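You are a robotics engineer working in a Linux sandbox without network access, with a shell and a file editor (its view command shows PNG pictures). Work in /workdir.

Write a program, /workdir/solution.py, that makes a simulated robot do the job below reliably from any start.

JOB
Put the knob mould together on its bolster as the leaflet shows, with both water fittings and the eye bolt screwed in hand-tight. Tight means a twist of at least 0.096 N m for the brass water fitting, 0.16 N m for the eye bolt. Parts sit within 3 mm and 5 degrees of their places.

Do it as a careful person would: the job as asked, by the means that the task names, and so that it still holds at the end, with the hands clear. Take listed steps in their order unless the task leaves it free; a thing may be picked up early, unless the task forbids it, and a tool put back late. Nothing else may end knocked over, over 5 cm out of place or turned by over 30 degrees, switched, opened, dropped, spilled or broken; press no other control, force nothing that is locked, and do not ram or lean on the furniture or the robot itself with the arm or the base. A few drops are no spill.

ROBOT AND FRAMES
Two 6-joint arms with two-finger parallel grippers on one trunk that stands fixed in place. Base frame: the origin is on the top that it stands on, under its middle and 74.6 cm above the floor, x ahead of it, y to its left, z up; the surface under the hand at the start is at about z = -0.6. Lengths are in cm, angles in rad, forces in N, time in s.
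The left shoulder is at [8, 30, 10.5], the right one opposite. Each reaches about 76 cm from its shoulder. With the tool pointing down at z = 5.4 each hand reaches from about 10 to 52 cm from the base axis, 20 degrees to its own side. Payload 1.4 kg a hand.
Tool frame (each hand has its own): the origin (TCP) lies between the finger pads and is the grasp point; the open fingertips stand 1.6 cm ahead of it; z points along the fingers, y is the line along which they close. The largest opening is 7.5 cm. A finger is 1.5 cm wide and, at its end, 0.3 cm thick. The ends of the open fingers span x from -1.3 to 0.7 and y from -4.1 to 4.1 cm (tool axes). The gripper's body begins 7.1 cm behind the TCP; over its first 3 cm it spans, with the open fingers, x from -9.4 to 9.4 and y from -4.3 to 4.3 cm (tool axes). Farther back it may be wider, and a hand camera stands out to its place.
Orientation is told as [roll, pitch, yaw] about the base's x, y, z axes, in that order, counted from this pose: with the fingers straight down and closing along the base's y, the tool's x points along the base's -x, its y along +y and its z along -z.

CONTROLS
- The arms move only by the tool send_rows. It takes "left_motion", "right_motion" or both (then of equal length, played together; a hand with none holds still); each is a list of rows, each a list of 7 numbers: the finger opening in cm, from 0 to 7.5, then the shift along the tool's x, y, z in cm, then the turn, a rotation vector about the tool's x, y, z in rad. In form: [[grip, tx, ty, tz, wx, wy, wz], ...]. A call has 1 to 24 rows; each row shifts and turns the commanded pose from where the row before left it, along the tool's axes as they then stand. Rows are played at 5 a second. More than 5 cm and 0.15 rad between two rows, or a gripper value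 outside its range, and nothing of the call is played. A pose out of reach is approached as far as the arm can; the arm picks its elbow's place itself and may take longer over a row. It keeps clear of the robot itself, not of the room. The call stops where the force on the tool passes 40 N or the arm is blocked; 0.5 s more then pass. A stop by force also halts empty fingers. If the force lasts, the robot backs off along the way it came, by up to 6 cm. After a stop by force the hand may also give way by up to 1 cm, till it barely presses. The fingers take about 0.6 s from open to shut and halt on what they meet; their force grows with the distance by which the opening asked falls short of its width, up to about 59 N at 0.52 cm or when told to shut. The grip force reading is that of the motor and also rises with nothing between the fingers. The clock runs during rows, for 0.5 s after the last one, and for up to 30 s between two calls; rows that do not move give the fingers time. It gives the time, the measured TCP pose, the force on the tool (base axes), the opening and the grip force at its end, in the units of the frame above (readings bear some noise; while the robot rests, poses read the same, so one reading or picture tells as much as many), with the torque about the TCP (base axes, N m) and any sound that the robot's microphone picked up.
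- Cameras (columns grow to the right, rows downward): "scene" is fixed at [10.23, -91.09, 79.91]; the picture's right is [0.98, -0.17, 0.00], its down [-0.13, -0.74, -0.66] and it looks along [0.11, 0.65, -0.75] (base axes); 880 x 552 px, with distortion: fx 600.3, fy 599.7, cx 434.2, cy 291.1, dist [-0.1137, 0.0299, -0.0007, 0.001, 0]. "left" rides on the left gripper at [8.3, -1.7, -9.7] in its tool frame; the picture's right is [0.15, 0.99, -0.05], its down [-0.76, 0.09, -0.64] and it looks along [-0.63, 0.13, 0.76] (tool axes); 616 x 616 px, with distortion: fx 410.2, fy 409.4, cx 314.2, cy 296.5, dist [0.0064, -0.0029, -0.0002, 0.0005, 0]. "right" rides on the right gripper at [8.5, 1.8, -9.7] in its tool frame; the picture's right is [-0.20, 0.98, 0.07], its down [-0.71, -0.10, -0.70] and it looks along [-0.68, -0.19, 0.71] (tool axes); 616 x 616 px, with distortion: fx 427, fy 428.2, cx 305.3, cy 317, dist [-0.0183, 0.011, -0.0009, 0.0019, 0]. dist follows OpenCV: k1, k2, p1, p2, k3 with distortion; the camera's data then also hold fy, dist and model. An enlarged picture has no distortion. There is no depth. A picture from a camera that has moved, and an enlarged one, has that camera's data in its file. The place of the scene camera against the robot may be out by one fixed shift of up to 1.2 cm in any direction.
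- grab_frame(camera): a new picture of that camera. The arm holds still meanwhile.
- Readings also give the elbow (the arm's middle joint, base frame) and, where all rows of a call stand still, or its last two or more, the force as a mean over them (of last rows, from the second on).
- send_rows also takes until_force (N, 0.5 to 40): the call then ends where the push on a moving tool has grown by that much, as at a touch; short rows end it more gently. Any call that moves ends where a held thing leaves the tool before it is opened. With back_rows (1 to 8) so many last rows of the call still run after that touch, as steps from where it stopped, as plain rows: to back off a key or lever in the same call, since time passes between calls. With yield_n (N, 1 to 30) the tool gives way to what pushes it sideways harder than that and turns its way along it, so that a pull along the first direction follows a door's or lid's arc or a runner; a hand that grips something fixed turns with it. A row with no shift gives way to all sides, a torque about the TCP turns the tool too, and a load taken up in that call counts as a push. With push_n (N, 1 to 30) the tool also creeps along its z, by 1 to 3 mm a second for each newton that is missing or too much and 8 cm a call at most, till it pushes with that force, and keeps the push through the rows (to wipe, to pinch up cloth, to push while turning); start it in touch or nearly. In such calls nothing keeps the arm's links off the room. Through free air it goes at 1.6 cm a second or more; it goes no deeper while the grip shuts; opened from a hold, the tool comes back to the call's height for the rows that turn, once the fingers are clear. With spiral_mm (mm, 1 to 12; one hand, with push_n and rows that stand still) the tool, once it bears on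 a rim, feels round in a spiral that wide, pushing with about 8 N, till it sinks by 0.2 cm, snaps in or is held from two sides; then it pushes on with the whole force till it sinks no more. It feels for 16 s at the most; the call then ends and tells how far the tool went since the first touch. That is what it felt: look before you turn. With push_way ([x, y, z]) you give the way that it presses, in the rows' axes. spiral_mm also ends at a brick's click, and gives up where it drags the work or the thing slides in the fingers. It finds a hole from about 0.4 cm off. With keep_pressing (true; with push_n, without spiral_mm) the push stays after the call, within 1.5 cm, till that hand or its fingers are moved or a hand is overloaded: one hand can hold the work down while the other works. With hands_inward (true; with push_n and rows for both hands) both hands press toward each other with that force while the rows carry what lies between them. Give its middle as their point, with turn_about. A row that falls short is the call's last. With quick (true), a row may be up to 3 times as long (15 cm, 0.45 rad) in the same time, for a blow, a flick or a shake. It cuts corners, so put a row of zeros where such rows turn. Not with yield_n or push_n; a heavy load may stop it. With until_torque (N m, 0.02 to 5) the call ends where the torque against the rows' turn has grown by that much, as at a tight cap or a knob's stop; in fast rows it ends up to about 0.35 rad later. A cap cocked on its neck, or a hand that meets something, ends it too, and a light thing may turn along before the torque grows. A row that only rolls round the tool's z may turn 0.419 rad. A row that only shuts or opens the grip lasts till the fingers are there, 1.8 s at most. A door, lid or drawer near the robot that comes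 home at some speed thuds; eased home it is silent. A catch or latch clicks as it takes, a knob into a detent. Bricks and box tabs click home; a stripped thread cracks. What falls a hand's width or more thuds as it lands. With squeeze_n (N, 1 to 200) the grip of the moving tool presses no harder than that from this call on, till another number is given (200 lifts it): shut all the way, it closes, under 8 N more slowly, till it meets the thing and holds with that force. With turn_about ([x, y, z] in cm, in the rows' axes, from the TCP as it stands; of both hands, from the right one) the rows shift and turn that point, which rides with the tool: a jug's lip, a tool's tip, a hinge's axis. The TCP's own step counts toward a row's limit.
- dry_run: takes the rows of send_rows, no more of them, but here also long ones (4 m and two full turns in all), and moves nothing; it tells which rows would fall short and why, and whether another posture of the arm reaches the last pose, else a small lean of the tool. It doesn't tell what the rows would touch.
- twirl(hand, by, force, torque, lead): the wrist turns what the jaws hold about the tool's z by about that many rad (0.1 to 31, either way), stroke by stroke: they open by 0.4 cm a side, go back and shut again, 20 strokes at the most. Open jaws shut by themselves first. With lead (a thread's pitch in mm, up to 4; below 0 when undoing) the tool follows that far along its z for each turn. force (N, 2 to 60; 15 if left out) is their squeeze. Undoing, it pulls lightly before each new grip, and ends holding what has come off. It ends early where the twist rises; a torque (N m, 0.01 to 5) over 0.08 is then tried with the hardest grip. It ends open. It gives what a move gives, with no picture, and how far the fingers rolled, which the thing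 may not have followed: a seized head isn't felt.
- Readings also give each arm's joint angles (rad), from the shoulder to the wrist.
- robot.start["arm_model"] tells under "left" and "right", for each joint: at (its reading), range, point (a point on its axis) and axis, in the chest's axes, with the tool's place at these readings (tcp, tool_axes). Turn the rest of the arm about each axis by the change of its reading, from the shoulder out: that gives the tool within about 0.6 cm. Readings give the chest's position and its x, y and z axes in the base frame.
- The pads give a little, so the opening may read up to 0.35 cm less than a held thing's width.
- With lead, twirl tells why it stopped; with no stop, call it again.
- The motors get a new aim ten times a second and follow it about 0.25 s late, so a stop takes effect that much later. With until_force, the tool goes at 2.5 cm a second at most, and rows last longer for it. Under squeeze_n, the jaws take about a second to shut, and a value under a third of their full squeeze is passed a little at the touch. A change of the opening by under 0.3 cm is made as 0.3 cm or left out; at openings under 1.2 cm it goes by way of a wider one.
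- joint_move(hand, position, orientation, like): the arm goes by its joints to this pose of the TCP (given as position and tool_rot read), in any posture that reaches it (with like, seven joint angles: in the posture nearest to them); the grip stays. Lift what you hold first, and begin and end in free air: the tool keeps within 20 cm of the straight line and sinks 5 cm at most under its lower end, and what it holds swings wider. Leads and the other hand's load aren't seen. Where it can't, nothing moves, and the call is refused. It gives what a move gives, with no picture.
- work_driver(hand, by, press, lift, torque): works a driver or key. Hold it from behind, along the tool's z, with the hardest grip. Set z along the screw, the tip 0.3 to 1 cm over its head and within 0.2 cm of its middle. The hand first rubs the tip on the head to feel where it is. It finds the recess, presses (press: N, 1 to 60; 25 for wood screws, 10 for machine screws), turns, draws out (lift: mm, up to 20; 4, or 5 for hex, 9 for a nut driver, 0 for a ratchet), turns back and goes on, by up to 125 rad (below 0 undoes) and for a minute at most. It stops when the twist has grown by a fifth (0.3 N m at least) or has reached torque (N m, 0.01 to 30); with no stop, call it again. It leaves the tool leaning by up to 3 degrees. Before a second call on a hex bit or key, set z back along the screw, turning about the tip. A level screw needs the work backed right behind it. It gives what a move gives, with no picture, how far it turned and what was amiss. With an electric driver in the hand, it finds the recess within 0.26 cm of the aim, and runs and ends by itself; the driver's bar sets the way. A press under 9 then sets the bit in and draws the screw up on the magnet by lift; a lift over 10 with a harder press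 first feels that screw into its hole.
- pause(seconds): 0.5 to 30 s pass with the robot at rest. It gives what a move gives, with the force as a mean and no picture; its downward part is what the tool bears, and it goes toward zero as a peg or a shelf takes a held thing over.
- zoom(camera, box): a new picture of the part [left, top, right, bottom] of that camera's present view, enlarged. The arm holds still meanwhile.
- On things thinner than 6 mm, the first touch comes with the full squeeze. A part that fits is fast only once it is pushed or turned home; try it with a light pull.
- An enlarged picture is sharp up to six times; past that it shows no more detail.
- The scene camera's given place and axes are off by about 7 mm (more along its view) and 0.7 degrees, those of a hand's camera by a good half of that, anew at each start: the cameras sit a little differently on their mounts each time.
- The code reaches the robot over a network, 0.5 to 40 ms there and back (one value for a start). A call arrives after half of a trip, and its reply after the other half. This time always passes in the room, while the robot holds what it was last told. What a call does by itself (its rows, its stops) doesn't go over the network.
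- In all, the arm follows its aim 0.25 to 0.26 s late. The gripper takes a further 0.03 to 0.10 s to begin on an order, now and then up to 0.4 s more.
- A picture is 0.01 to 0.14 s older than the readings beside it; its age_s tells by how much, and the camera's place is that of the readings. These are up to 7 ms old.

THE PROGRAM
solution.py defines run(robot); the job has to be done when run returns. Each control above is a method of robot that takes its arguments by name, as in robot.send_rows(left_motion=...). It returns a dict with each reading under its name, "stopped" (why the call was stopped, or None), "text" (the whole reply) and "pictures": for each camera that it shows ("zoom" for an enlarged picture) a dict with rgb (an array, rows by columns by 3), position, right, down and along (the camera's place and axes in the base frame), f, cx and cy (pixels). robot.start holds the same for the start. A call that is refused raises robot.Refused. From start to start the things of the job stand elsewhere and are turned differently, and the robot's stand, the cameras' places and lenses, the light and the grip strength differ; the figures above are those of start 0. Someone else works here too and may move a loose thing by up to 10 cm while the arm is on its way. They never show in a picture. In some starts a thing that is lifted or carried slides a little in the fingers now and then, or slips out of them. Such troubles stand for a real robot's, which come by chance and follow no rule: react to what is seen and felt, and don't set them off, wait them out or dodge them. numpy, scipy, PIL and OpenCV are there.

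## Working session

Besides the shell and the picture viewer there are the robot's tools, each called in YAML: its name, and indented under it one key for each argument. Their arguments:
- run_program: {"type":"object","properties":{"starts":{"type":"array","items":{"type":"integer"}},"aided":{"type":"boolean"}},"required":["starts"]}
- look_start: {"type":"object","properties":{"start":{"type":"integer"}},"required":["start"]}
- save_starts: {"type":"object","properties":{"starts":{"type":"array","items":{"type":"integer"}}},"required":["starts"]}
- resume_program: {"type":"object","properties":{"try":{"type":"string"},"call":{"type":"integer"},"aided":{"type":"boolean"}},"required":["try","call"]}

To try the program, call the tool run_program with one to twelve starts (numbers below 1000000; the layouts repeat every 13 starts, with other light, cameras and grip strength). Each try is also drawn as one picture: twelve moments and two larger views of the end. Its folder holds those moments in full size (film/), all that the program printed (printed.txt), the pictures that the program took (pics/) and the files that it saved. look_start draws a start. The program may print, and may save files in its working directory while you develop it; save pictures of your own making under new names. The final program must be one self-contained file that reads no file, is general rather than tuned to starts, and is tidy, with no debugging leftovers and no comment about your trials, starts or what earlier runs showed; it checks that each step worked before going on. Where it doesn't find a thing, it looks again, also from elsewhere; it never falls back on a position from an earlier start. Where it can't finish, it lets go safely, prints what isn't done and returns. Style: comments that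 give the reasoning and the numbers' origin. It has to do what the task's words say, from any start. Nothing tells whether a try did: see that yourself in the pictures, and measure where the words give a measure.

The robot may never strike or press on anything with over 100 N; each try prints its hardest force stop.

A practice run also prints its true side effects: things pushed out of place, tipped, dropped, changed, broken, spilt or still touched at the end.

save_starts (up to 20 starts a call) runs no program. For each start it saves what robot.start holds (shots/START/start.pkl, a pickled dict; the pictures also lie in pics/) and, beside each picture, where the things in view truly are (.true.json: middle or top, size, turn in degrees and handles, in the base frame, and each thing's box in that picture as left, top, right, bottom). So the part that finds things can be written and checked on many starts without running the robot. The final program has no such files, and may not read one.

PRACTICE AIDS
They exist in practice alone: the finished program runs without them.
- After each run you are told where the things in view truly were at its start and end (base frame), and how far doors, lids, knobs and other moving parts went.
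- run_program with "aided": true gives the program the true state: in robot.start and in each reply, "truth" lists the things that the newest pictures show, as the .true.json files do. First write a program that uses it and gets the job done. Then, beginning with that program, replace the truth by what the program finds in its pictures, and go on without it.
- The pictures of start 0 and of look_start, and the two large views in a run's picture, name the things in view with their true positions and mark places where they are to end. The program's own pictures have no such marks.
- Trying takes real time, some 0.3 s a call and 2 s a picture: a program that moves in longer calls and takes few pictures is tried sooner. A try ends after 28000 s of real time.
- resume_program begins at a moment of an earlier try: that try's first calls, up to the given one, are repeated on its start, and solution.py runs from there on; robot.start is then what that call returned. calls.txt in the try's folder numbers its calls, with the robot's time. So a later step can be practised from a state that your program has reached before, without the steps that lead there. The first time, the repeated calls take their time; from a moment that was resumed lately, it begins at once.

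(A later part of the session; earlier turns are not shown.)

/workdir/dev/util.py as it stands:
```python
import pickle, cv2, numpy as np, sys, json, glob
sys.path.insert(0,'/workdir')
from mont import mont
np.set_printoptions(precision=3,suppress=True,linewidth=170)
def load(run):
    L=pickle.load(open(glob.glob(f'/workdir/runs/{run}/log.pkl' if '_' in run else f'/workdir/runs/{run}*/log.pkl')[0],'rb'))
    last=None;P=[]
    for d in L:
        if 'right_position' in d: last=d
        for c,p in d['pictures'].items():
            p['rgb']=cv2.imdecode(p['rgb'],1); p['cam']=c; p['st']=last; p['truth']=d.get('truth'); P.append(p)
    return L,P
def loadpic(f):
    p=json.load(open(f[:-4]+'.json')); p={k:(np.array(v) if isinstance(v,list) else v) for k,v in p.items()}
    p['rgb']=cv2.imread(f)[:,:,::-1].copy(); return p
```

```bash
cd /workdir && cat src/30_view.py src/40_kin.py src/50_arm.py
```

```text
# ---------------------------------------------------------------------------------- pictures

class View:
    """A picture with its lens, and the pose (eye) from which it was taken."""

    def __init__(self, picture, eye, hand=()):
        # The slight blur takes the edge off the cameras' grain.
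        self.image = cv2.GaussianBlur(picture["rgb"].astype(np.float32), (0, 0), 0.6)
        self.size = np.array(self.image.shape[1::-1])
        self.focal = np.array([picture["f"], picture.get("fy", picture["f"])])
        self.centre = np.array([picture["cx"], picture["cy"]])
        self.dist = np.array(picture.get("dist", np.zeros(5)), float)
        self.eye = eye
        self.hand = list(hand)      # (shape, pose in the camera's frame) of what rides along

    def project(self, points):
        local = carry(inv(self.eye), points)
        depth = np.maximum(local[..., 2], 0.1)
        x, y = local[..., 0] / depth, local[..., 1] / depth
        k1, k2, p1, p2, k3 = self.dist
        r = np.minimum(x * x + y * y, 2.0)
        bent = [x * k + 2 * p1 * x * y + p2 * (r + 2 * x * x), y * k + p1 * (r + 2 * y * y) + 2 * p2 * x * y]
        return np.stack(bent, -1) * self.focal + self.centre

    def inside(self, pixels):
        return ((pixels > 3) & (pixels < self.size - 4)).all(-1)

    def pixels_per_cm(self, point):
        return self.focal[0] / max(carry(inv(self.eye), point)[2], 3.0)

    def shows(self, points, others=()):
        """Which points lie in the picture, hidden neither by the hand nor by the other things."""
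        clear = self.inside(self.project(points))
        for shape, frame in [(s, self.eye @ f) for s, f in self.hand] + list(others):
            back = inv(frame)
            clear[clear] = ~shape.hides(carry(back, points[clear]), carry(back, self.eye[:3, 3]), margin=0.08)
        return clear

    def edges_of(self, shape, frame, others=()):
        edges = shape.seen_from(carry(inv(frame), self.eye[:3, 3]))
        return edges[self.shows(carry(frame, edges[:, :3]), others)]

    def across(self, edges, frame):
        """Where these edge points fall in the picture, and the direction across each edge."""
        pixels = self.project(carry(frame, edges[:, :3]))
        along = unit(self.project(carry(frame, edges[:, :3] + 0.01 * edges[:, 3:])) - pixels)
        return pixels, along[:, ::-1] * (1, -1)

    def nearest_edges(self, pixels, normals, reach):
        """How far along each normal the picture has an edge, and how clear it is (0 to 1)."""
        span = np.ceil(reach) + 1.5
        steps = np.arange(-span, span + 0.01, 0.5)
        profile = 0
        for aside in (-1.5, 0.0, 1.5):
            line = pixels + aside * normals[:, ::-1] * (1, -1)
            spots = (line[:, None] + steps[None, :, None] * normals[:, None]).astype(np.float32)
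            profile = profile + cv2.remap(self.image, spots[..., 0], spots[..., 1], cv2.INTER_CUBIC,
                                          borderMode=cv2.BORDER_REPLICATE) / 3
        slope = np.sqrt(((profile[:, 2:] - profile[:, :-2]) ** 2).mean(-1))
        a, b, c = slope[:, :-2], slope[:, 1:-1], slope[:, 2:]
        steps = steps[2:-2]
        # Grain makes slopes of up to 2 grey levels a pixel; one of 10 is a plain edge.
        merit = np.where((b >= a) & (b > c) & (b > 2.0), np.sqrt(b) * np.exp(-(steps / reach) ** 2), 0)
        pick = np.arange(len(merit)), merit.argmax(1)
        a, b, c, found = a[pick], b[pick], c[pick], merit[pick] > 0
        offset = steps[pick[1]] + 0.25 * (a - c) / np.minimum(a - 2 * b + c, -1e-6)
        return np.where(found, offset, 0), np.where(found, np.clip((b - 1.5) / 8.5, 0, 1), 0)


def fit(views, shape, guess, spread, reach, others=()):
    """Lays a shape's edges on those in the pictures.

    spread: how far the guess may be off, as six numbers in the shape's own axes.
    reach: how far (cm) from the guess the edges are sought at first; it then shrinks to a pixel,
    or to the third of a millimetre to which the shapes are known.
    Gives the pose, the share of the visible edge points that found an edge, and their number.
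    """
    frame, stiffness = guess, 1 / np.maximum(spread, 1e-5) ** 2
    finest = max(0.035, 1.3 / max(view.pixels_per_cm(guess[:3, 3]) for view in views))
    rounds = max(0, int(np.ceil(np.log(reach / finest) / np.log(1.5))))
    seen_at, share, count = None, 0.0, 0
    for span in [reach] + [reach / 1.5 ** n for n in range(rounds)] + [finest] * 3:
        if seen_at is None or norm(gap(seen_at, frame) * (1, 1, 1, 4, 4, 4)) > 0.1:
            seen_at, seen = frame, [view.edges_of(shape, frame, others) for view in views]
        count = sum(len(edges) for edges in seen)
        if count < 12:
            return frame, 0.0, count
        slopes, offsets, clarity, widths = [], [], [], []
        for view, edges in zip(views, seen):
            if len(edges):
                pixels, normals = view.across(edges, frame)
                width = max(1.3, span * view.pixels_per_cm(frame[:3, 3]))
                offset, clear = view.nearest_edges(pixels, normals, width)
                moved = np.array([carry(frame @ step, edges[:, :3]) for step in TINY_STEPS])
                slopes.append(((view.project(moved) - pixels) * normals).sum(-1).T / TINY)
                offsets.append(offset)
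                clarity.append(clear)
                widths.append(np.full(len(edges), width))
        slopes, offsets, clarity, widths = (np.concatenate(a) for a in (slopes, offsets, clarity, widths))
        strayed, step = to_six(inv(guess) @ frame), np.zeros(6)
        for _ in range(5):          # reweighted least squares, so that foreign edges drop out
            agree = clarity / (1 + ((offsets - slopes @ step) / (0.45 * widths)) ** 2) ** 2
            weighted = slopes.T * agree / widths ** 2
            step = np.linalg.solve(weighted @ slopes + np.diag(stiffness), weighted @ offsets - stiffness * strayed)
        frame, share = frame @ from_six(step), agree.mean()
    return frame, share, count


TINY = 1e-4
TINY_STEPS = [from_six(step) for step in TINY * np.eye(6)]


def top_view(view, z, middle, half, cell):
    """The picture redrawn as a map of the level plane at height z, and where that map is valid."""
    ticks = np.arange(-half, half + cell / 2, cell)
    x, y = np.meshgrid(middle[0] + ticks, middle[1] + ticks)
    points = np.stack([x, y, np.full_like(x, z)], -1)
    pixels = view.project(points).astype(np.float32)
    valid = view.shows(points[::2, ::2].reshape(-1, 3)).reshape(points[::2, ::2].shape[:2])
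    valid = cv2.erode(cv2.resize(valid.astype(np.uint8), x.shape), np.ones((3, 3))) > 0
    smooth = cv2.GaussianBlur(view.image, (0, 0), 1.2)
    return cv2.remap(smooth, pixels[..., 0], pixels[..., 1], cv2.INTER_LINEAR), valid, points


def outline_matches(view, shape, z, yaws, count):
    """The best few level poses at height z for a flat-topped shape, by its top edges' directions."""
    cell = 0.25
    middle = view.eye[:2, 3] + 14 * unit(view.eye[:2, 2])
    image, valid, points = top_view(view, z, middle, 24, cell)
    gx, gy = cv2.Sobel(image, -1, 1, 0), cv2.Sobel(image, -1, 0, 1)
    # Doubled angles, as an edge may be dark on either side; every plain edge counts the same.
    field = np.array([(gx * gx - gy * gy).mean(-1), (2 * gx * gy).mean(-1)])
    field *= valid / (np.hypot(*field) + 30.0 ** 2)
    field = [cv2.GaussianBlur(layer, (0, 0), 1.0) for layer in field]
    edges = shape.edges[(np.abs(shape.edges[:, 2]) < 0.01) & (np.abs(shape.edges[:, 5]) < 0.01)]
    half = int(norm(edges[:, :2]).max() / cell) + 2
    scores = []
    for yaw in yaws:
        spots = np.round(carry(at(yaw=yaw), edges[:, :3])[:, :2] / cell).astype(int) + half
        angle = 2 * (np.arctan2(edges[:, 4], edges[:, 3]) + yaw) + PI
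        score = 0
        for layer, part in zip(field, (np.cos(angle), np.sin(angle))):
            kernel = np.zeros((2 * half + 1,) * 2, np.float32)
            np.add.at(kernel, (spots[:, 1], spots[:, 0]), part)
            score = score + cv2.filter2D(layer, -1, kernel, borderType=cv2.BORDER_CONSTANT)
        scores.append(score)
    scores, found = np.array(scores), []
    for _ in range(count):
        k, row, column = np.unravel_index(scores.argmax(), scores.shape)
        found.append(at(*points[row, column], yaws[k]))
        scores[max(k - 3, 0):k + 4, max(row - 5, 0):row + 6, max(column - 5, 0):column + 6] = -np.inf
    return found


# -------------------------------------------------------------------------------- kinematics

JOINTS = [0, 1, 3, 4, 5, 6]         # the third of the seven listed joints is fixed


class Kinematics:
    """The arm as its motors read it, and as it truly stands.

    The two differ by a zero error in each joint, a small shift of the hand and a tilt of the arm's
    foot.  These 6 + 6 + 2 errors are found anew at each start (Bench.calibrate).
    """

    def __init__(self, start):
        model = start["arm_model"]["right"]
        chest = np.array([0, 0, start["chest position"][2]])
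        self.zero = np.array(model["at"])[JOINTS]
        self.limits = np.array(model["range"])[JOINTS]
        self.points = np.array(model["point"])[JOINTS] + chest
        self.axes = unit(np.array(model["axis"])[JOINTS])
        self.tool = pose(np.array(model["tcp"]) + chest,
                         Rotation.from_matrix(np.array(model["tool_axes"]).T).as_rotvec())
        self.foot = self.points[0, :2]
        self.middle = np.array([0.2, 0.1, 1.8, 1.2, PI / 2, 0.0])   # hand down, at half reach
        self.errors = np.zeros(14)

    def forward(self, joints, true=True):
        return self.chain(joints, true)[0]

    def chain(self, joints, true):
        """The tool's pose, and how it moves with each joint."""
        errors = self.errors * true
        frame, axes, points = pose(turn=(*errors[12:], 0)), [], []
        for axis, point, angle in zip(self.axes, self.points, joints + errors[:6] - self.zero):
            axes.append(frame[:3, :3] @ axis)
            points.append(carry(frame, point))
            link = pose(turn=axis * angle)
            link[:3, 3] = point - link[:3, :3] @ point
            frame = frame @ link
        frame = frame @ self.tool @ from_six(errors[6:12])
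        return frame, np.c_[np.cross(axes, frame[:3, 3] - np.array(points)), axes].T

    def bearing(self, point):
        return np.arctan2(point[1] - self.foot[1], point[0] - self.foot[0])

    def polar(self, radius, bearing, z):
        return np.r_[self.foot + radius * np.array([np.cos(bearing), np.sin(bearing)]), z]

    def inverse(self, frame, true=True, near=None):
        """The joints for this tool pose, or None beyond the arm's length."""
        if near is None:
            bearing = self.bearing(frame[:3, 3])
            near = np.r_[bearing, self.middle[1:5], wrap(bearing - yaw_of(frame))]
        joints = np.array(near, float)
        for _ in range(25):
            now, slopes = self.chain(joints, true)
            miss = gap(now, frame)
            if np.abs(miss).max() < 1e-4:
                return joints
            step = np.linalg.lstsq(slopes, miss, rcond=1e-6)[0]
            joints += step * min(1, 0.4 / np.abs(step).max())
        return None

    def slack(self, joints):
        """How far the joints are from the nearest end of a range."""
        if joints is None:
            return -1.0
        return min((joints - self.limits[:, 0]).min(), (self.limits[:, 1] - joints).min())

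    def reaches(self, frame, slack=0.03):
        return self.slack(self.inverse(frame)) > slack



# --------------------------------------------------------------------------------------- arm

WIDE = 7.5                          # the fingers' largest opening


def camera_pose(picture):
    axes = np.array([picture["right"], picture["down"], picture["along"]]).T
    return pose(picture["position"], Rotation.from_matrix(axes).as_rotvec())


class Arm:
    """The right arm with its camera.  All poses are true ones, as far as Kinematics knows them."""

    def __init__(self, robot):
        self.robot = robot
        self.kin = Kinematics(robot.start)
        self.note(robot.start)
        self.aim = self.joints      # the commanded joints; the soft arm trails them
        self.grip = WIDE
        self.lens = View(robot.start["pictures"]["right"], np.eye(4))
        self.told_mount = inv(self.kin.forward(self.joints, False)) @ camera_pose(robot.start["pictures"]["right"])
        self.mount = self.told_mount

    def note(self, reply):
        read = pose(reply["right_position"], Rotation.from_euler("xyz", reply["right_tool_rot"]).as_rotvec()) @ DOWN
        coarse = np.array(reply["right_joint angles"])[JOINTS]
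        fine = self.kin.inverse(read, False, coarse)        # the pose is told with more digits
        self.joints = coarse if fine is None else fine
        self.opening = reply["right_opening"]
        self.force, self.torque = np.array(reply["right_force"]), np.array(reply["right_torque"])

    @property
    def tool(self):
        return self.kin.forward(self.joints)

    @property
    def aimed(self):
        return self.kin.forward(self.aim)

    def play(self, path, **options):
        """Sends the arm through a list of joint angles, a row each.  Gives why it stopped, if it did."""
        for first in range(0, len(path), 24):
            piece = list(path[first:first + 24])
            frames = [self.kin.forward(joints, False) for joints in [self.aim] + piece]
            rows = [[float(self.grip), *to_six(inv(a) @ b).tolist()] for a, b in zip(frames, frames[1:])]
            reply = self.robot.send_rows(right_motion=rows, **options)
            self.note(reply)
            stopped = reply["stopped"] or ("out of reach" if "out of reach" in reply["text"] else None)
            self.aim = self.joints if stopped else piece[-1]
            if stopped:
                return stopped
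        return None

    def solve(self, frames):
        path = [self.aim]
        for frame in frames:
            path.append(self.kin.inverse(frame, near=path[-1]))
            if self.kin.slack(path[-1]) < 0:
                raise Trouble("the arm does not reach there")
        return path[1:]

    def slide(self, target, step=1.5, **options):
        """Takes the command there in a straight line, by at most step a row."""
        start = self.aimed
        way = gap(start, target)
        count = int(max(norm(way[:3]) / step, norm(way[3:]) / 0.12)) + 1
        return self.play(self.solve([nudged(start, way * (n + 1) / count) for n in range(count)]), **options)

    def swing(self, target):
        """Takes the command there by the joints, which makes an arc round the arm's foot."""
        end = self.kin.inverse(target)
        if self.kin.slack(end) < 0:
            raise Trouble("the arm does not reach there")
        frames = [self.kin.forward(joints) for joints in np.linspace(self.aim, end, 9)]
        ways = np.array([gap(a, b) for a, b in zip(frames, frames[1:])])
        count = int(8 * max(norm(ways[:, :3]).max() / 3.0, norm(ways[:, 3:]).max() / 0.13)) + 1
        return self.play(np.linspace(self.aim, end, count + 1)[1:])

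    def settle(self, target, within=0.04, tries=7):
        """Moves the command on till the tool itself is there: the joints stick and trail it."""
        for _ in range(tries):
            miss = gap(self.tool, target)
            if norm(miss[:2]) < within and abs(miss[2]) < 1.5 * within and norm(miss[3:]) < 0.2 * within:
                break
            # Friction leaves some millimetres; a larger miss is a touch and must not be pushed through.
            lead = np.clip(gap(target, self.aimed) + 0.9 * miss, -MOST_LEAD, MOST_LEAD)
            self.slide(nudged(target, lead))

    def fingers(self, opening, **options):
        self.grip = min(opening, WIDE)
        self.play([self.aim] * 2, **options)

    def look(self, around=None, radius=0.0):
        """A picture of the hand's camera; with around, an enlarged one of the ball about that point."""
        if around is None:
            picture = self.robot.grab_frame(camera="right")["pictures"]["right"]
        else:
            self.lens.eye = self.tool @ self.mount
            half = np.clip(radius * self.lens.pixels_per_cm(around), 55, self.lens.size.min() / 2)
            middle = np.clip(self.lens.project(around), half, self.lens.size - half)
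            box = np.r_[middle - half, middle + half].astype(int).tolist()
            picture = self.robot.zoom(camera="right", box=box)["pictures"]["zoom"]
        joints = self.kin.inverse(camera_pose(picture) @ inv(self.told_mount), False, self.joints)
        self.joints = self.joints if joints is None else joints
        view = View(picture, self.tool @ self.mount, [(hand_shape(self.opening), inv(self.mount))])
        view.joints = self.joints
        return view


MOST_LEAD = np.array([0.6, 0.6, 1.5, 0.04, 0.04, 0.04])
```

```bash
cd /workdir && cat src/60_bench.py src/70_job.py
```

```text
# ------------------------------------------------------------------------------------- bench

# Places to look from: radius and bearing about the arm's foot, height, and the hand's turn from
# looking outward.  Turned aside, the camera sees what lies close to the arm's foot.
LOOKOUTS = [(23, -1.4, 16, 1.4), (23, -1.0, 16, 1.4), (25, -1.1, 15.5, 0), (25, -0.55, 15.5, 0),
            (25, 0, 15.5, 0), (25, 0.55, 15.5, 0), (25, 1.1, 15.5, 0), (33, 0.7, 14, 0)]

# Poses over the bolster (x, y, z, turn, lean), spread so that every joint's error shows.
GAUGE_POSES = [(0, -2, 11, 0, 0), (0, 2, 5, 0, 0), (2, 0, 9, 1.4, 0), (0, 0, 5, 1.2, 0.2), (-2, 0, 9, -1.3, 0),
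               (-1, -3, 6, -0.6, 0.25), (-5, -5.2, 4, 0, 0), (5, -5.2, 4, 0, 0), (0, -6, 11, 0, 0)]


def hand_at(point, yaw, lean=0.0):
    """The tool pointing down at that point; lean swings the fingertips away from the camera."""
    return at(*point, yaw) @ pose(turn=(0, -lean, 0)) @ DOWN


def best(fits):
    return max(fits, key=lambda found: found[1] * found[2])


class Bench:
    """What is known of the things on the bench, and the looking that it comes from."""

    def __init__(self, arm):
        self.arm, self.kin = arm, arm.kin
        self.views = []

    def look_from(self, lookouts):
        views = []
        for radius, bearing, z, turn in lookouts:
            self.arm.swing(hand_at(self.kin.polar(radius, bearing, z), bearing + turn))
            views.append(self.arm.look())
        return views

    def survey(self):
        bearing = self.kin.bearing(self.arm.tool[:3, 3])
        self.arm.swing(hand_at(self.kin.polar(25, bearing, 15), bearing))
        self.views = self.look_from(LOOKOUTS)
        self.calibrate()
        self.mould = Shape().add(bolster_shape(), scale=self.scale)     # grows with each part
        self.parts = parts_in_order(self.scale)
        self.holders = []
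        self.find_parts()

    def spot_bolster(self, view):
        shape = bolster_shape()
        guesses = outline_matches(view, shape, 3.0, np.arange(-180, 180, 5) * DEG, 4)
        return best(fit([view], shape, guess, [1.5, 1.5, 2, 0.08, 0.08, 0.1], 0.8) for guess in guesses)

    def calibrate(self):
        arm = self.arm
        rough, share, _ = best(self.spot_bolster(view) for view in self.views)
        if share < 0.35:
            raise Trouble("the bolster was not found")
        gauges = []
        for x, y, z, turn, lean in GAUGE_POSES:
            point = carry(at(*rough[:3, 3], yaw_of(rough)), (x, y, z))
            target = hand_at(point, self.kin.bearing(point) + turn, lean)
            if self.kin.reaches(target):
                arm.swing(target)
                gauges.append(arm.look())
        self.views += gauges
        self.find_mount()
        self.bolster, self.scale, sightings = rough, 1.0, []
        for view in gauges:
            view.eye = self.kin.forward(view.joints) @ arm.mount
            seen = inv(view.eye) @ self.bolster
            seen[:3, 3] /= self.scale
            found = fit([view], bolster_shape(), view.eye @ seen, [1, 1, 1, 0.05, 0.05, 0.05], 0.6)
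            if found[1] < 0.45:
                found = best([found, self.spot_bolster(view)])
            if found[1] > 0.35:
                sightings.append((view.joints, inv(view.eye) @ found[0]))
                self.adjust(sightings)
        if len(sightings) < 5:
            raise Trouble("the bolster was not seen well enough to gauge the arm by it")
        for view in self.views:
            view.eye = self.kin.forward(view.joints) @ arm.mount
        self.table = self.bolster[2, 3] - BOLSTER_HEIGHT * self.scale

    def find_mount(self):
        """Finds where the camera truly sits on the hand: in the mean of many pictures only the
        fingers stay sharp."""
        arm = self.arm
        arm.lens.image, arm.lens.eye = np.mean([view.image for view in self.views], axis=0), arm.told_mount
        guesses = [at(*shift) for shift in np.vstack([np.zeros(3), 0.5 * np.eye(3), -0.5 * np.eye(3)])]
        shift, share, _ = best(fit([arm.lens], finger_outline(WIDE), guess, [0.5] * 3 + [0.003] * 3, 0.8)
                               for guess in guesses)
        if share > 0.4:
            arm.mount = inv(shift) @ arm.told_mount
        for view in self.views:
            view.hand = [(hand_shape(WIDE), inv(arm.mount))]

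    def adjust(self, sightings):
        """Finds the arm's errors, the kit's size and the bolster's pose that explain all sightings."""
        usual = np.r_[0, 0.02, np.zeros(11), -0.02]      # the arm sags at the shoulder, its foot leans back
        spread = np.r_[0.004, 0.03, [0.05] * 4, [0.1] * 3, [0.006] * 3, 0.01, 0.008]
        noise = np.r_[[0.06] * 3, [0.004] * 3]      # mostly the joints' play

        def misfit(values):
            self.bolster, self.scale, self.kin.errors = at(*values[:4]), values[4], usual + values[5:] * spread
            misses = [values[5:], [(self.scale - 1) / 0.05]]
            for joints, seen in sightings:
                seen = seen.copy()
                seen[:3, 3] *= self.scale           # a larger bolster looks the same from farther off
                misses.append(gap(self.bolster, self.kin.forward(joints) @ self.arm.mount @ seen) / noise)
            return np.concatenate(misses)

        first = np.r_[self.bolster[:3, 3], yaw_of(self.bolster), self.scale, (self.kin.errors - usual) / spread]
        misfit(least_squares(misfit, first, method="lm", xtol=1e-5).x)

    def things(self, but=None):
        """Shape and pose of everything whose place is known."""
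        known = [(self.mould, self.bolster)] + self.holders
        known += [(part.shape, part.pose) for part in self.parts if part.pose is not None and not part.done]
        return [(shape, frame) for shape, frame in known if shape is not but]

    def obstacles(self, but=None):
        return np.vstack([carry(frame, shape.edges[::2, :3]) for shape, frame in self.things(but)])

    def refind(self, part):
        """Looks closely at a part that stands about where it was.  Tells whether it is there."""
        view = self.arm.look(carry(part.pose, part.middle), part.radius + 1.5)
        others = self.things(part.shape)
        found, share, _ = best(fit([view], part.shape, at(dx, dy) @ part.pose, [0.5, 0.5, 0.3, 0.006, 0.006, 0.1], 0.3, others)
                               for dx in (-.3, 0, .3) for dy in (-.3, 0, .3))
        part.pose = at(*found[:3, 3], yaw_of(found))
        return True

    def refind_mould(self):
        view = self.arm.look()
        found, share, _ = fit([view], self.mould, self.bolster, [0.3, 0.3, 0.3, 0.01, 0.01, 0.02], 0.3, self.things(self.mould))
        self.bolster = found


# --------------------------------------------------------------------------------------- job

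def raised(frame, height):
    return at(z=height) @ frame


class Job:
    def __init__(self, robot):
        self.arm = Arm(robot)
        self.kin = self.arm.kin
        self.bench = Bench(self.arm)
        self.load = None            # the part in the fingers
        self.held = None            # its pose in the tool's frame

    # ---- getting about

    def within_reach(self, frame):
        """That pose, leant outward as far as the wrist needs to get there; None if it can't."""
        bearing = self.kin.bearing(frame[:3, 3])
        for lean in np.arange(0, 1.0, 0.05):
            leant = nudged(frame, np.r_[0, 0, 0, lean * np.sin(bearing), -lean * np.cos(bearing), 0])
            if self.kin.reaches(leant):
                return leant
        return None

    def travel(self, target):
        """Up, over everything that stands on the way, and down to the target."""
        arm, kin = self.arm, self.kin
        ends = [arm.aimed, target]
        radii = [norm(end[:2, 3] - kin.foot) for end in ends]
        bearings = [kin.bearing(end[:3, 3]) for end in ends]
        inner = np.minimum(radii, 32)       # the leaflet and the crates stand farther out
        corners = [(radii[0], bearings[0]), (inner[0], bearings[0]), (inner[1], bearings[1]), (radii[1], bearings[1])]
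        route = np.array([kin.polar(*spot, 0)[:2] for a, b in zip(corners, corners[1:]) for spot in np.linspace(a, b, 25)])
        lowest = np.array([[0.7, 0, TIP], [-0.6, 0, TIP]])
        if self.load:
            lowest = np.vstack([lowest, carry(self.held, self.load.corners)])
        hang = max((-lowest @ end[2, :3]).max() for end in ends)
        points = self.bench.obstacles(self.load and self.load.shape)
        aside = norm(points[:, None, :2] - route).min(1) - max(4.5, norm(lowest[:, :2]).max()) - 1
        # Beside the route things may stand higher, as the hand widens upward at 45 degrees for 6 cm.
        tops = (points[:, 2] - np.clip(aside, 0, 6))[aside < 10]
        level = tops.max(initial=self.bench.table + 4.5) + 1.2 + hang
        stops = []
        for (radius, bearing), end in zip(corners, np.repeat(ends, 2, axis=0)):
            end[:3, 3] = kin.polar(radius, bearing, max(level, end[2, 3]))
            stops.append(self.within_reach(end))
        stops.append(self.within_reach(target))
        if any(stop is None for stop in stops):
            raise Trouble("the arm does not reach there")
        for stop, move in zip(stops, (arm.slide, arm.swing, arm.swing, arm.swing, arm.slide)):
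            if norm(gap(arm.aimed, stop)) > 0.01 and move(stop):
                raise Trouble("the arm was stopped on its way")

    def cost(self, frame, opening, obstacles):
        """How awkward it is to have the hand there."""
        joints = self.kin.inverse(frame)
        if self.kin.slack(joints) < 0.05 or not self.kin.reaches(raised(frame, 2.5)):
            return np.inf
        room = hand_bulk(opening).distance(carry(inv(frame), obstacles[obstacles[:, 2] > frame[2, 3] - TIP]))
        return 0.3 * joints[5] ** 2 + 3 * max(0, 1.5 - room) ** 2

    def seat_for(self, part, held, width):
        """The cost and the pose on the bolster of the best way round to put in a part held so."""
        obstacles = self.bench.obstacles(part.shape)
        seats = [at(*part.seat, turn) for turn in part.turns]
        return min(((self.cost(self.bench.bolster @ seat @ inv(held), width + 0.8, obstacles), seat) for seat in seats),
                   key=lambda choice: choice[0])

    def grasp_for(self, part):
        """The best pose of the tool in the part's frame, and the width that the fingers meet."""
        obstacles, choices = self.bench.obstacles(part.shape), []
        for yaw, width in part.grips:
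            for lean in np.arange(0, 0.61, 0.1):
                grasp = hand_at((0, 0, part.tips + 0.67 * np.sin(lean)), yaw, lean) @ at(z=-TIP)
                cost = self.cost(part.pose @ grasp, width + 1.6, obstacles)
                if cost < np.inf:
                    choices.append((cost + 5 * lean + min(self.seat_for(part, inv(grasp), width)[0], 100), grasp, width))
                    break
        if not choices:
            raise Trouble("it is out of reach")
        return min(choices, key=lambda choice: choice[0])[1:]

    # ---- picking up

    def fetch(self, part):
        arm, bench = self.arm, self.bench
        grasp, width = self.grasp_for(part)
        over = part.height - part.tips + 0.5
        arm.grip = WIDE
        self.travel(raised(part.pose @ grasp, over + 2))
        bench.refind(part)
        arm.grip = min(width + 1.6, WIDE)
        arm.slide(self.within_reach(raised(part.pose @ grasp, over)), 0.7)
        bench.refind(part)
        arm.slide(raised(part.pose @ grasp, 0.2), 0.6)
        arm.settle(part.pose @ grasp, 0.07)
        self.held = inv(arm.tool) @ part.pose
        self.held[1, 3] = 0
        arm.fingers(0, squeeze_n=200)
        if abs(arm.opening - width + 0.1) > 0.35:
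            raise Trouble("the fingers did not close on it")
        self.load = part
        arm.slide(self.within_reach(raised(arm.aimed, 3.2)), 0.6)
        self.regard()

    def regard(self):
        """Measures how the load sits in the fingers."""
        arm, part = self.arm, self.load
        view = arm.look(carry(arm.tool @ self.held, part.middle), part.radius + 1)
        found, share, _ = fit([view], part.shape, arm.tool @ self.held, [0.2, 0.2, 0.2, 0.02, 0.02, 0.03], 0.25)
        self.held, part.pose = inv(arm.tool) @ found, found

    # ---- putting in

    def insert(self, part):
        arm, bench = self.arm, self.bench
        cost, seat = self.seat_for(part, self.held, arm.opening)
        depth = part.entry - part.seat[2]

        def goal(height):
            return bench.bolster @ raised(seat, height) @ inv(self.held)

        def proud():
            return (inv(bench.bolster @ seat) @ arm.tool @ self.held)[2, 3]

        self.travel(goal(depth + 1.2))
        for _ in range(3):
            self.regard()
            bench.refind_mould()
            arm.slide(goal(depth + 0.5), 0.5)
            arm.settle(goal(depth + 0.4), 0.1)
            part.pose = arm.tool @ self.held
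            bench.refind_mould()
            arm.settle(goal(depth + 0.15))
            while gap(arm.aimed, arm.tool)[2] < (0.6 if proud() > depth - 0.25 or part.twist else 1.5):
                arm.slide(raised(arm.aimed, -0.2 if proud() > depth - 0.3 else -0.4), 0.2)
            if proud() < depth - 0.25:
                return
            arm.slide(goal(depth + 0.7), 0.5)
        raise Trouble("it did not go in")

    def wind(self, axis, angle, sink=0.0, step=0.12, **options):
        """Turns the commanded pose about the upright through axis, clockwise, sinking meanwhile."""
        arm = self.arm
        count = int(abs(angle) / step) + 1
        start = at(*-axis) @ arm.aimed
        shares = np.arange(1, count + 1) / count
        return arm.play(arm.solve([at(*axis) @ at(z=-sink * share, yaw=-angle * share) @ start for share in shares]), **options)

    def screw(self, part):
        arm, bench = self.arm, self.bench
        axis = carry(bench.bolster, part.seat)
        period, width = part.grips[1]
        for _ in range(20):
            angle = 1.9 - arm.aim[5]
            if self.wind(axis, angle, 0.1 * angle / (2 * PI), until_torque=0.08, squeeze_n=15):
                if self.tighten(part, axis):
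                    return
            self.unload()
            arm.fingers(2 * norm(part.corners[:, :2]).max() + 1.2)
            self.wind(axis, -period * np.floor((arm.aim[5] + 1.9) / period))
            bench.refind(part)
            yaw = yaw_of(arm.tool) + wrap(yaw_of(part.pose) - yaw_of(arm.tool), period)
            arm.settle(hand_at(carry(part.pose, (0, 0, part.tips + TIP)), yaw), 0.08)
            self.load, self.held = part, inv(arm.tool) @ part.pose
            arm.fingers(0, squeeze_n=15)
            arm.slide(raised(arm.aimed, -0.3))
        raise Trouble("it did not get tight")

    def unload(self):
        """Takes the push off the load, which now stands by itself."""
        arm = self.arm
        self.load.pose, self.load = arm.tool @ self.held, None
        arm.slide(arm.tool, 0.5)

    def let_go(self, part):
        arm = self.arm
        self.unload()
        arm.fingers(arm.opening + 0.9)
        arm.slide(raised(arm.aimed, part.height - part.tips + 1), 0.7)
        arm.fingers(WIDE)

    def mount(self, part):
        self.fetch(part)
        self.insert(part)
        if part.twist:
            self.screw(part)
        self.let_go(part)
        self.bench.refind_mould()
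        self.bench.refind(part)
        self.bench.mould.add(part.shape, inv(self.bench.bolster) @ part.pose)
        part.done = True
```

```bash
cd /workdir && cat dev/hook.py dev/e4.py dev/sh.py dev/lib.py
```

```text
# ---- dev hook
import pickle, json, os, time, traceback, builtins
np.set_printoptions(precision=3,suppress=True,linewidth=200)
LOG=open('dev.txt','w',buffering=1); TAP=[None]
def log(*a): builtins.print('%4d'%(TAP[0].n if TAP[0] else 0),*a,file=LOG)
def short(r): return [l for l in r['text'].split('\n') if l and not l.startswith(('left_','right','chest','clock','truth'))]
class Tap:
    def __init__(s,robot):
        s.r=robot; s.start=robot.start; s.Refused=robot.Refused; s.log=[]; s.n=0; s.rec('start',{},robot.start); TAP[0]=s
    def rec(s,name,k,r):
        d=dict(r); d['pictures']={c:{a:(v if a!='rgb' else cv2.imencode('.png',v)[1]) for a,v in p.items()} for c,p in r.get('pictures',{}).items()}
        d['call']=name; d['args']=k; s.log.append(d); s.last=r
    def __getattr__(s,name):
        def f(**k):
            flush(); r=getattr(s.r,name)(**k); s.n+=1; s.rec(name,k,r)
            if name not in('zoom','grab_frame') and short(r): log('   [%s]'%name,short(r))
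            return r
        return f
    def save(s): flush(); pickle.dump(s.log,open('log.pkl','wb')); pickle.dump(FITLOG,open('fits.pkl','wb'))
def drawv(v,items,others=()):
    im=np.clip(v.image[:,:,::-1]*1.2,0,255).astype(np.uint8).copy()
    for sh,T in items:
        for u in v.project(carry(T,v.edges_of(sh,T,others)[:,:3])):
            cv2.circle(im,tuple(np.round(u*8).astype(int).tolist()),9,(255,0,255),-1,cv2.LINE_AA,3)
    return im[::-1,::-1]
FITS=[]; FITLOG=[]; _fit=fit; CTX=['']; NAME=['']
def fit(views,shape,guess,spread,reach,others=()):
    r=_fit(views,shape,guess,spread,reach,others)
    if CTX[-1] in('refind','regard','refind_mould'): FITS.append((r,views[0],shape,others,CTX[-1]))
    return r
def flush():
    if FITS:
        r,v,sh,o,c=max(FITS,key=lambda f:f[0][1]*f[0][2]); FITS.clear()
        cv2.imwrite('d%04d_%s.jpg'%(TAP[0].n,c),drawv(v,[(sh,r[0])],o)); FITLOG.append(dict(n=TAP[0].n,ctx=c,name=NAME[0],eye=v.eye,T=r[0],share=r[1],mount=JOB[0].arm.mount,opening=JOB[0].arm.opening,scale=JOB[0].bench.scale))
def share(): return 'share %.2f/%d'%max(FITS,key=lambda f:f[0][1]*f[0][2])[0][1:] if FITS else ''
JOB=[None]
def around(cls,name,before=None,after=None):
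    f=getattr(cls,name)
    def g(s,*a,**k):
        CTX.append(name); b=before(s,*a) if before else None
        try: r=f(s,*a,**k)
        except Trouble as e: log('!!',name,e); raise
        finally: CTX.pop()
        if after: after(s,b,r,*a)
        return r
    setattr(cls,name,g)
def truth(name):
    key={'IN':'brass','OUT':'brass'}.get(name.split()[0],name.split()[0]); T=TAP[0].last.get('truth') or []
    b=[t for t in T if t['name']=='mould bolster']
    if b:
        b=b[0]; B=inv(at(*b['centre'][:2],b['foot_top_z'][1],b['yaw']*DEG)); s=(b['size'][0]+b['size'][1])/32
        return [(carry(B,(*t['centre'][:2],t['foot_top_z'][0]))/s,round(t['yaw']-b['yaw']),t['tilt']) for t in T if key in t['name']]
def _init(s,*a): JOB[0]=s
around(Job,'__init__',_init)
def _m(s,p): NAME[0]=p.name; log('=====',p.name,'clock',[d['clock'] for d in TAP[0].log if 'clock' in d][-1],'cpu %.0f'%time.process_time())
around(Job,'mount',_m,lambda s,b,r,p:log('DONE',p.name,to_six(inv(s.bench.bolster@at(*p.seat))@p.pose),truth(p.name)))
for n in('fetch','insert','screw','let_go'): around(Job,n,lambda s,*a:log('--',CTX[-1]))
around(Job,'grasp_for',None,lambda s,b,r,p:log('grasp',s.kin.inverse(p.pose@r[0]),'lean %.2f'%(PI-tilt_of(r[0])),r[1]))
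around(Job,'regard',lambda s:s.held,lambda s,b,r:log('regard',gap(b,s.held),share(),'op',s.arm.opening))
around(Bench,'refind',lambda s,p,*a:p.pose,lambda s,b,r,p,*a:log('refind',r,p.pose is not None and gap(b,p.pose),share()))
around(Bench,'refind_mould',lambda s:s.bolster,lambda s,b,r:log('mould',gap(b,s.bolster),share()))
around(Bench,'calibrate',None,lambda s,b,r:log('scale',s.scale,s.kin.errors,to_six(s.bolster)))
def _p(s,b,r,*a):
    j=JOB[0]
    if j.load and CTX[-1] in('insert','screw','tighten','lower'):
        log('    at',to_six(inv(j.bench.bolster@at(*j.load.seat))@s.tool@j.held),'lead',gap(s.tool,s.aimed),'F',s.force,'M',s.torque[2],s.opening,r or '')
around(Arm,'play',None,_p)
def find_parts(be):
    lay=json.load(open('/workdir/dev/lay.json')); s=be.scale
    b=[t for t in TAP[0].start['truth'] if t['name']=='mould bolster'][0]
    L=[l for l in lay.values() if any(t['centre']==b['centre'] for t in l)][0]
    X=be.bolster@inv(at(*b['centre'][:2],b['foot_top_z'][1],b['yaw']*DEG))
    for p in be.parts:
        key={'IN':'brass','OUT':'brass'}.get(p.name.split()[0],p.name.split()[0]); t=[t for t in L if key in t['name']][p.name.startswith('OUT')]
        p.pose=X@at(*t['centre'][:2],t['foot_top_z'][0],t['yaw']*DEG)
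    for idx,dims in(((0,1,5,6),(5.6,5.6,1.6)),((2,8),(5.6,2.3,3.1))):
        c=np.mean([be.parts[i].pose[:2,3] for i in idx],0); be.holders.append((Shape().add(holder_shape(*dims),scale=s),at(*c,be.table,yaw_of(be.parts[idx[0]].pose))))
Bench.find_parts=find_parts
def tighten(job,part,axis):
    arm=job.arm; arm.fingers(0,squeeze_n=200); hi=0
    for k in range(40):
        if arm.aim[5]>2.0: return False
        job.wind(axis,.025); hi=max(hi,arm.torque[2])
        if hi>(.25 if part.name.startswith('IN') else 1.5): return True
        if k>10 and hi<.08: return False
    return True
Job.tighten=tighten
def run(robot):
    tap=Tap(robot)
    try:
        job=Job(tap); job.bench.survey()
        for p in job.bench.parts: job.mount(p)
    finally: tap.save()
import sys,re,glob
f=glob.glob(f'/workdir/runs/{sys.argv[1]}/dev.txt')[0]; a,b=int(sys.argv[2]),int(sys.argv[3]); mode=sys.argv[4] if len(sys.argv)>4 else 'a'
out=[]
for l in open(f):
    m=re.match(r'\s*(\d+) ',l)
    if not m or not a<=int(m[1])<=b: continue
    if ' at [' in l:
        v=[float(x) for x in re.findall(r'-?\d+\.?\d*',l)]
        if mode=='t': out.append('%d:%.2f/%.3f/%.2f/%.2f '%(v[0],v[6],v[12],v[16],v[17]))
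        if mode=='a': out.append('%d %.2f %.2f %.2f r %.0f %.0f %.0f L %.2f %.2f %.2f F %.0f\n'%(v[0],*v[1:4],*[1e3*x for x in v[4:7]],*v[7:10],v[15]))
    else: out.append(re.sub(r'(?<!\d)0\.','.',re.sub(r' +',' ',l.replace('array','')).replace('[ ','[')).lstrip()[:190].rstrip()+'\n')
print(''.join(out))
import glob
from util import *
for _f in sorted(glob.glob('/workdir/src/[0-9]*.py')): exec(compile(open(_f).read(),_f,'exec'))
def drawv(v,items,k=1,gain=1,others=()):
    im=cv2.resize(np.clip(v.image[:,:,::-1]*gain,0,255).astype(np.uint8),None,fx=k,fy=k,interpolation=cv2.INTER_CUBIC)
    for sh,T in items:
        for u in v.project(carry(T,v.edges_of(sh,T,others)[:,:3])):
            cv2.circle(im,tuple(np.round(((u+.5)*k-.5)*8).astype(int).tolist()),7,(255,0,255),-1,cv2.LINE_AA,3)
    return im
def campose(p):
    T=np.eye(4);T[:3,:3]=Rotation.from_matrix(np.array([p['right'],p['down'],p['along']]).T).as_matrix();T[:3,3]=p['position'];return T
def toolpose(st,h='right'):
    T=np.eye(4);T[:3,:3]=Rotation.from_euler('xyz',st[h+'_tool_rot']).as_matrix();T=T@DOWN;T[:3,3]=st[h+'_position'];return T
def ba(make,g0,keys,groups,reaches,prior=.1,verbose=True):
    """groups: dict(T, T0, spread, views=[(view,arg)]) ; make(g,arg)->Shape"""
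    g=dict(g0)
    for it,reach in enumerate(reaches):
        n0=len(keys);N=n0+6*len(groups);H=np.zeros((N,N));b=np.zeros(N);cache={};tot=[]
        H[:n0,:n0]=np.eye(n0)/prior**2;b[:n0]=[(g0[k]-g[k])/prior**2 for k in keys]
        for gi,G in enumerate(groups):
            idx=np.r_[:n0,n0+6*gi:n0+6*gi+6];T=G['T'];st=1/np.array(G['spread'])**2
            H[idx[n0:],idx[n0:]]+=st;b[idx[n0:]]-=st*to_six(inv(G['T0'])@T)
            for v,arg in G['views']:
                if arg not in cache:
                    sh=make(g,arg);D=[]
                    for k in keys:
                        for e in(1e-5,-1e-5):
                            E=make({**g,k:g[k]+e},arg).edges
                            if E.shape==sh.edges.shape: break
                        D.append((E[:,:3]-sh.edges[:,:3])/e)
                    cache[arg]=sh,np.array(D),{r.tobytes():i for i,r in enumerate(sh.edges[:,:6].copy())}
                sh,D,ix=cache[arg];E=v.edges_of(sh,T,G.get('others',()))
                if not len(E): continue
                ii=[ix[r.tobytes()] for r in E]
                uv,n=v.across(E,T);d,c=v.nearest_edges(uv,n,reach);w=c/(1+(d/(.45*reach))**2)**2;tot.append(w.mean());w=w/reach**2
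                J=np.array([((v.project(carry(T,E[:,:3]+1e-4*e[ii]))-uv)*n).sum(1)/1e-4 for e in D]+[((v.project(carry(T@e,E[:,:3]))-uv)*n).sum(1)/TINY for e in TINY_STEPS]).T
                H[np.ix_(idx,idx)]+=J.T@(J*w[:,None]);b[idx]+=J.T@(w*d)
        x=np.linalg.solve(H,b)*1.2
        for k,e in zip(keys,x): g[k]=float(g[k]+e)
        for gi,G in enumerate(groups): G['T']=G['T']@from_six(x[n0+6*gi:n0+6*gi+6])
    if verbose: print(np.round(tot,2),{k:round(g[k],3) for k in keys})
    return g
RUNS={0:'006_start0',1:'006_start1',2:'006_start2',3:'006_start3',**{s:f'007_start{s}' for s in (13,5,6,7,10,11,12,17)}}
lay=json.load(open('/workdir/dev/lay.json'))
```

```bash
cd /workdir && python dev/sh.py 013_start5 560 700 n; ls runs/013_start5 | tail -30; cat mont.py dev/util.py
```

```text
593 -- let_go
598 mould [-.036 -.043 .027 -.001 -. -.002] share .62/344
599 refind True [-.252 -.278 .088 .02 -. -.026] share .18/90
599 DONE eye bolt [.028 -.02 .093 -.001 -. 1.952] [(([-.03 , 5.198, -1.189]), 141, 0)]
599 ===== round core clock 821.2 cpu 23
599 -- fetch
599 grasp [.62 .974 .73 1.24 1.538 -.134] lean .20 2.54736157009633
604 refind True [.101 .037 .25 . . -.005] share .31/232
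606 refind True [.072 .005 .03 . . -.002] share .28/232
612 regard [.054 -.013 -.032 -.002 .003 .002] share .48/171 op 2.49
612 -- insert
617 regard [.012 .006 -.019 -.001 -. -.001] share .48/173 op 2.49
618 mould [.171 -.05 -.165 .008 -.002 .006] share .40/627
622 mould [-.018 .012 .043 .001 -. -. ] share .39/599
640 -- let_go
645 mould [-.008 .091 -.022 -. . .004] share .41/525
646 refind True [.27 .225 -.246 -.015 .018 .007] share .38/88
646 DONE round core [-.247 .326 -.291 -.001 -.009 .001] [(([-2.494, -.05 , -2.18 ]), 0, 0)]
646 ===== oblong core clock 867.4 cpu 25
646 -- fetch
646 grasp [.352 .881 .925 1.339 1.564 .1 ] lean .00 2.6387012279882307
651 refind True [.05 .085 .174 . . -.008] share .41/249
653 refind True [. -.067 -.02 . . -.001] share .44/249
657 !! fetch the fingers did not close on it
657 !! mount the fingers did not close on it

d0436_refind.jpg
d0447_refind.jpg
d0459_refind.jpg
d0474_refind.jpg
d0488_refind.jpg
d0500_refind.jpg
d0510_refind.jpg
d0521_refind.jpg
d0537_refind.jpg
d0547_refind.jpg
d0598_refind_mould.jpg
d0599_refind.jpg
d0604_refind.jpg
d0606_refind.jpg
d0612_regard.jpg
d0617_regard.jpg
d0618_refind_mould.jpg
d0622_refind_mould.jpg
d0645_refind_mould.jpg
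d0646_refind.jpg
d0651_refind.jpg
d0653_refind.jpg
dev.txt
film
film.png
fits.pkl
log.pkl
pics
printed.txt
solution.py
import cv2, numpy as np, sys
def mont(files,out,cols=2,scale=1.0):
    ims=[cv2.imread(f) if isinstance(f,str) else f for f in files]
    ims=[cv2.resize(i,None,fx=scale,fy=scale,interpolation=cv2.INTER_AREA if scale<1 else cv2.INTER_CUBIC) for i in ims]
    h=max(i.shape[0] for i in ims); w=max(i.shape[1] for i in ims)
    rows=(len(ims)+cols-1)//cols
    M=np.zeros((rows*h,cols*w,3),np.uint8)
    for k,i in enumerate(ims):
        M[k//cols*h:k//cols*h+i.shape[0],k%cols*w:k%cols*w+i.shape[1]]=i
    cv2.imwrite(out,M)
if __name__=='__main__':
    mont(sys.argv[4:],sys.argv[1],int(sys.argv[2]),float(sys.argv[3]))
import pickle, cv2, numpy as np, sys, json, glob
sys.path.insert(0,'/workdir')
from mont import mont
np.set_printoptions(precision=3,suppress=True,linewidth=170)
def load(run):
    L=pickle.load(open(glob.glob(f'/workdir/runs/{run}/log.pkl' if '_' in run else f'/workdir/runs/{run}*/log.pkl')[0],'rb'))
    last=None;P=[]
    for d in L:
        if 'right_position' in d: last=d
        for c,p in d['pictures'].items():
            p['rgb']=cv2.imdecode(p['rgb'],1); p['cam']=c; p['st']=last; p['truth']=d.get('truth'); P.append(p)
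    return L,P
def loadpic(f):
    p=json.load(open(f[:-4]+'.json')); p={k:(np.array(v) if isinstance(v,list) else v) for k,v in p.items()}
    p['rgb']=cv2.imread(f)[:,:,::-1].copy(); return p
```

View /workdir/start0/pics/000_scene.png

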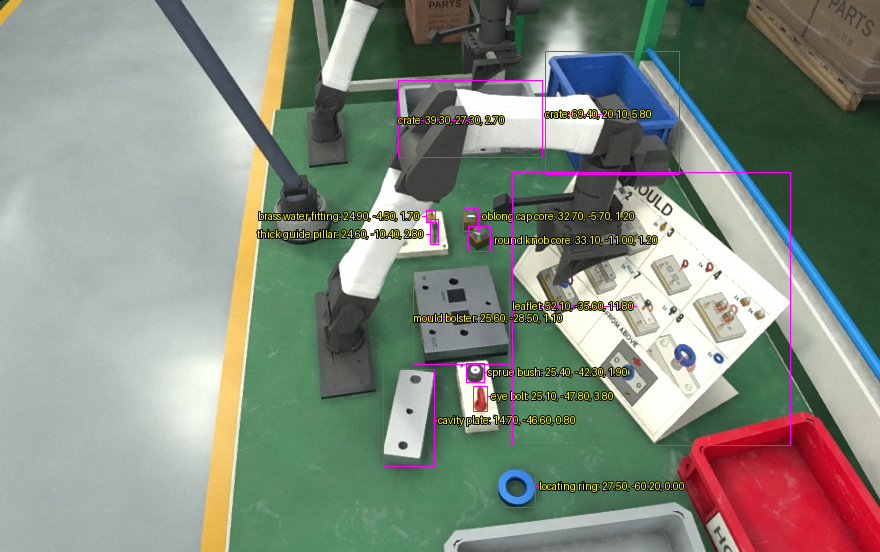

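```bash
cd /workdir && R=runs/013_start5; python mont.py v/a.png 3 0.7 $R/d0606_refind.jpg $R/d0612_regard.jpg $R/d0645_refind_mould.jpg $R/d0646_refind.jpg $R/d0651_refind.jpg $R/d0653_refind.jpg; cd dev; python -c "
from util import *
L,P=load('013_start5')
for d in L[-5:]: print(d['call'],d.get('right_opening'),d.get('right_position'),d.get('right_force'))
print([ (t['name'],t['size'],t['yaw']) for t in L[0]['truth']])
"
```

```text
zoom None None None
send_rows 4.2 [46.2, -14.32, 3.94] [1.2, 0.2, -0.1]
send_rows 4.2 [46.18, -14.41, 3.71] [-3.9, -1.9, -1.1]
send_rows 4.2 [46.35, -14.54, 3.49] [1.2, 0.6, -0.7]
send_rows 2.94 [46.43, -14.62, 3.43] [0.9, 0.1, 0.6]
[('thick guide pillar', [1.6, 1.6, 6.5], -91.0), ('thin guide pillar', [1.3, 1.3, 5.7], -91.0), ('round knob core', [3.0, 3.0, 3.8], -93.0), ('oblong cap core', [3.0, 3.0, 3.8], 13.0), ('cavity plate', [15.1, 5.5, 2.8], -75.0), ('sprue bush', [2.8, 2.8, 4.3], -91.0), ('locating ring', [5.2, 5.2, 1.3], -129.0), ('brass water fitting', [2.0, 1.7, 3.4], -91.0), ('brass water fitting', [2.0, 1.7, 3.4], -91.0), ('eye bolt', [3.8, 2.0, 5.3], -91.0), ('crate', [29.1, 21.1, 6.7], -7.0), ('mould bolster', [18.2, 14.1, 3.5], -98.0), ('leaflet', [45.0, 20.7, 28.4], -91.0), ('crate', [30.9, 20.3, 11.5], -97.0)]
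```

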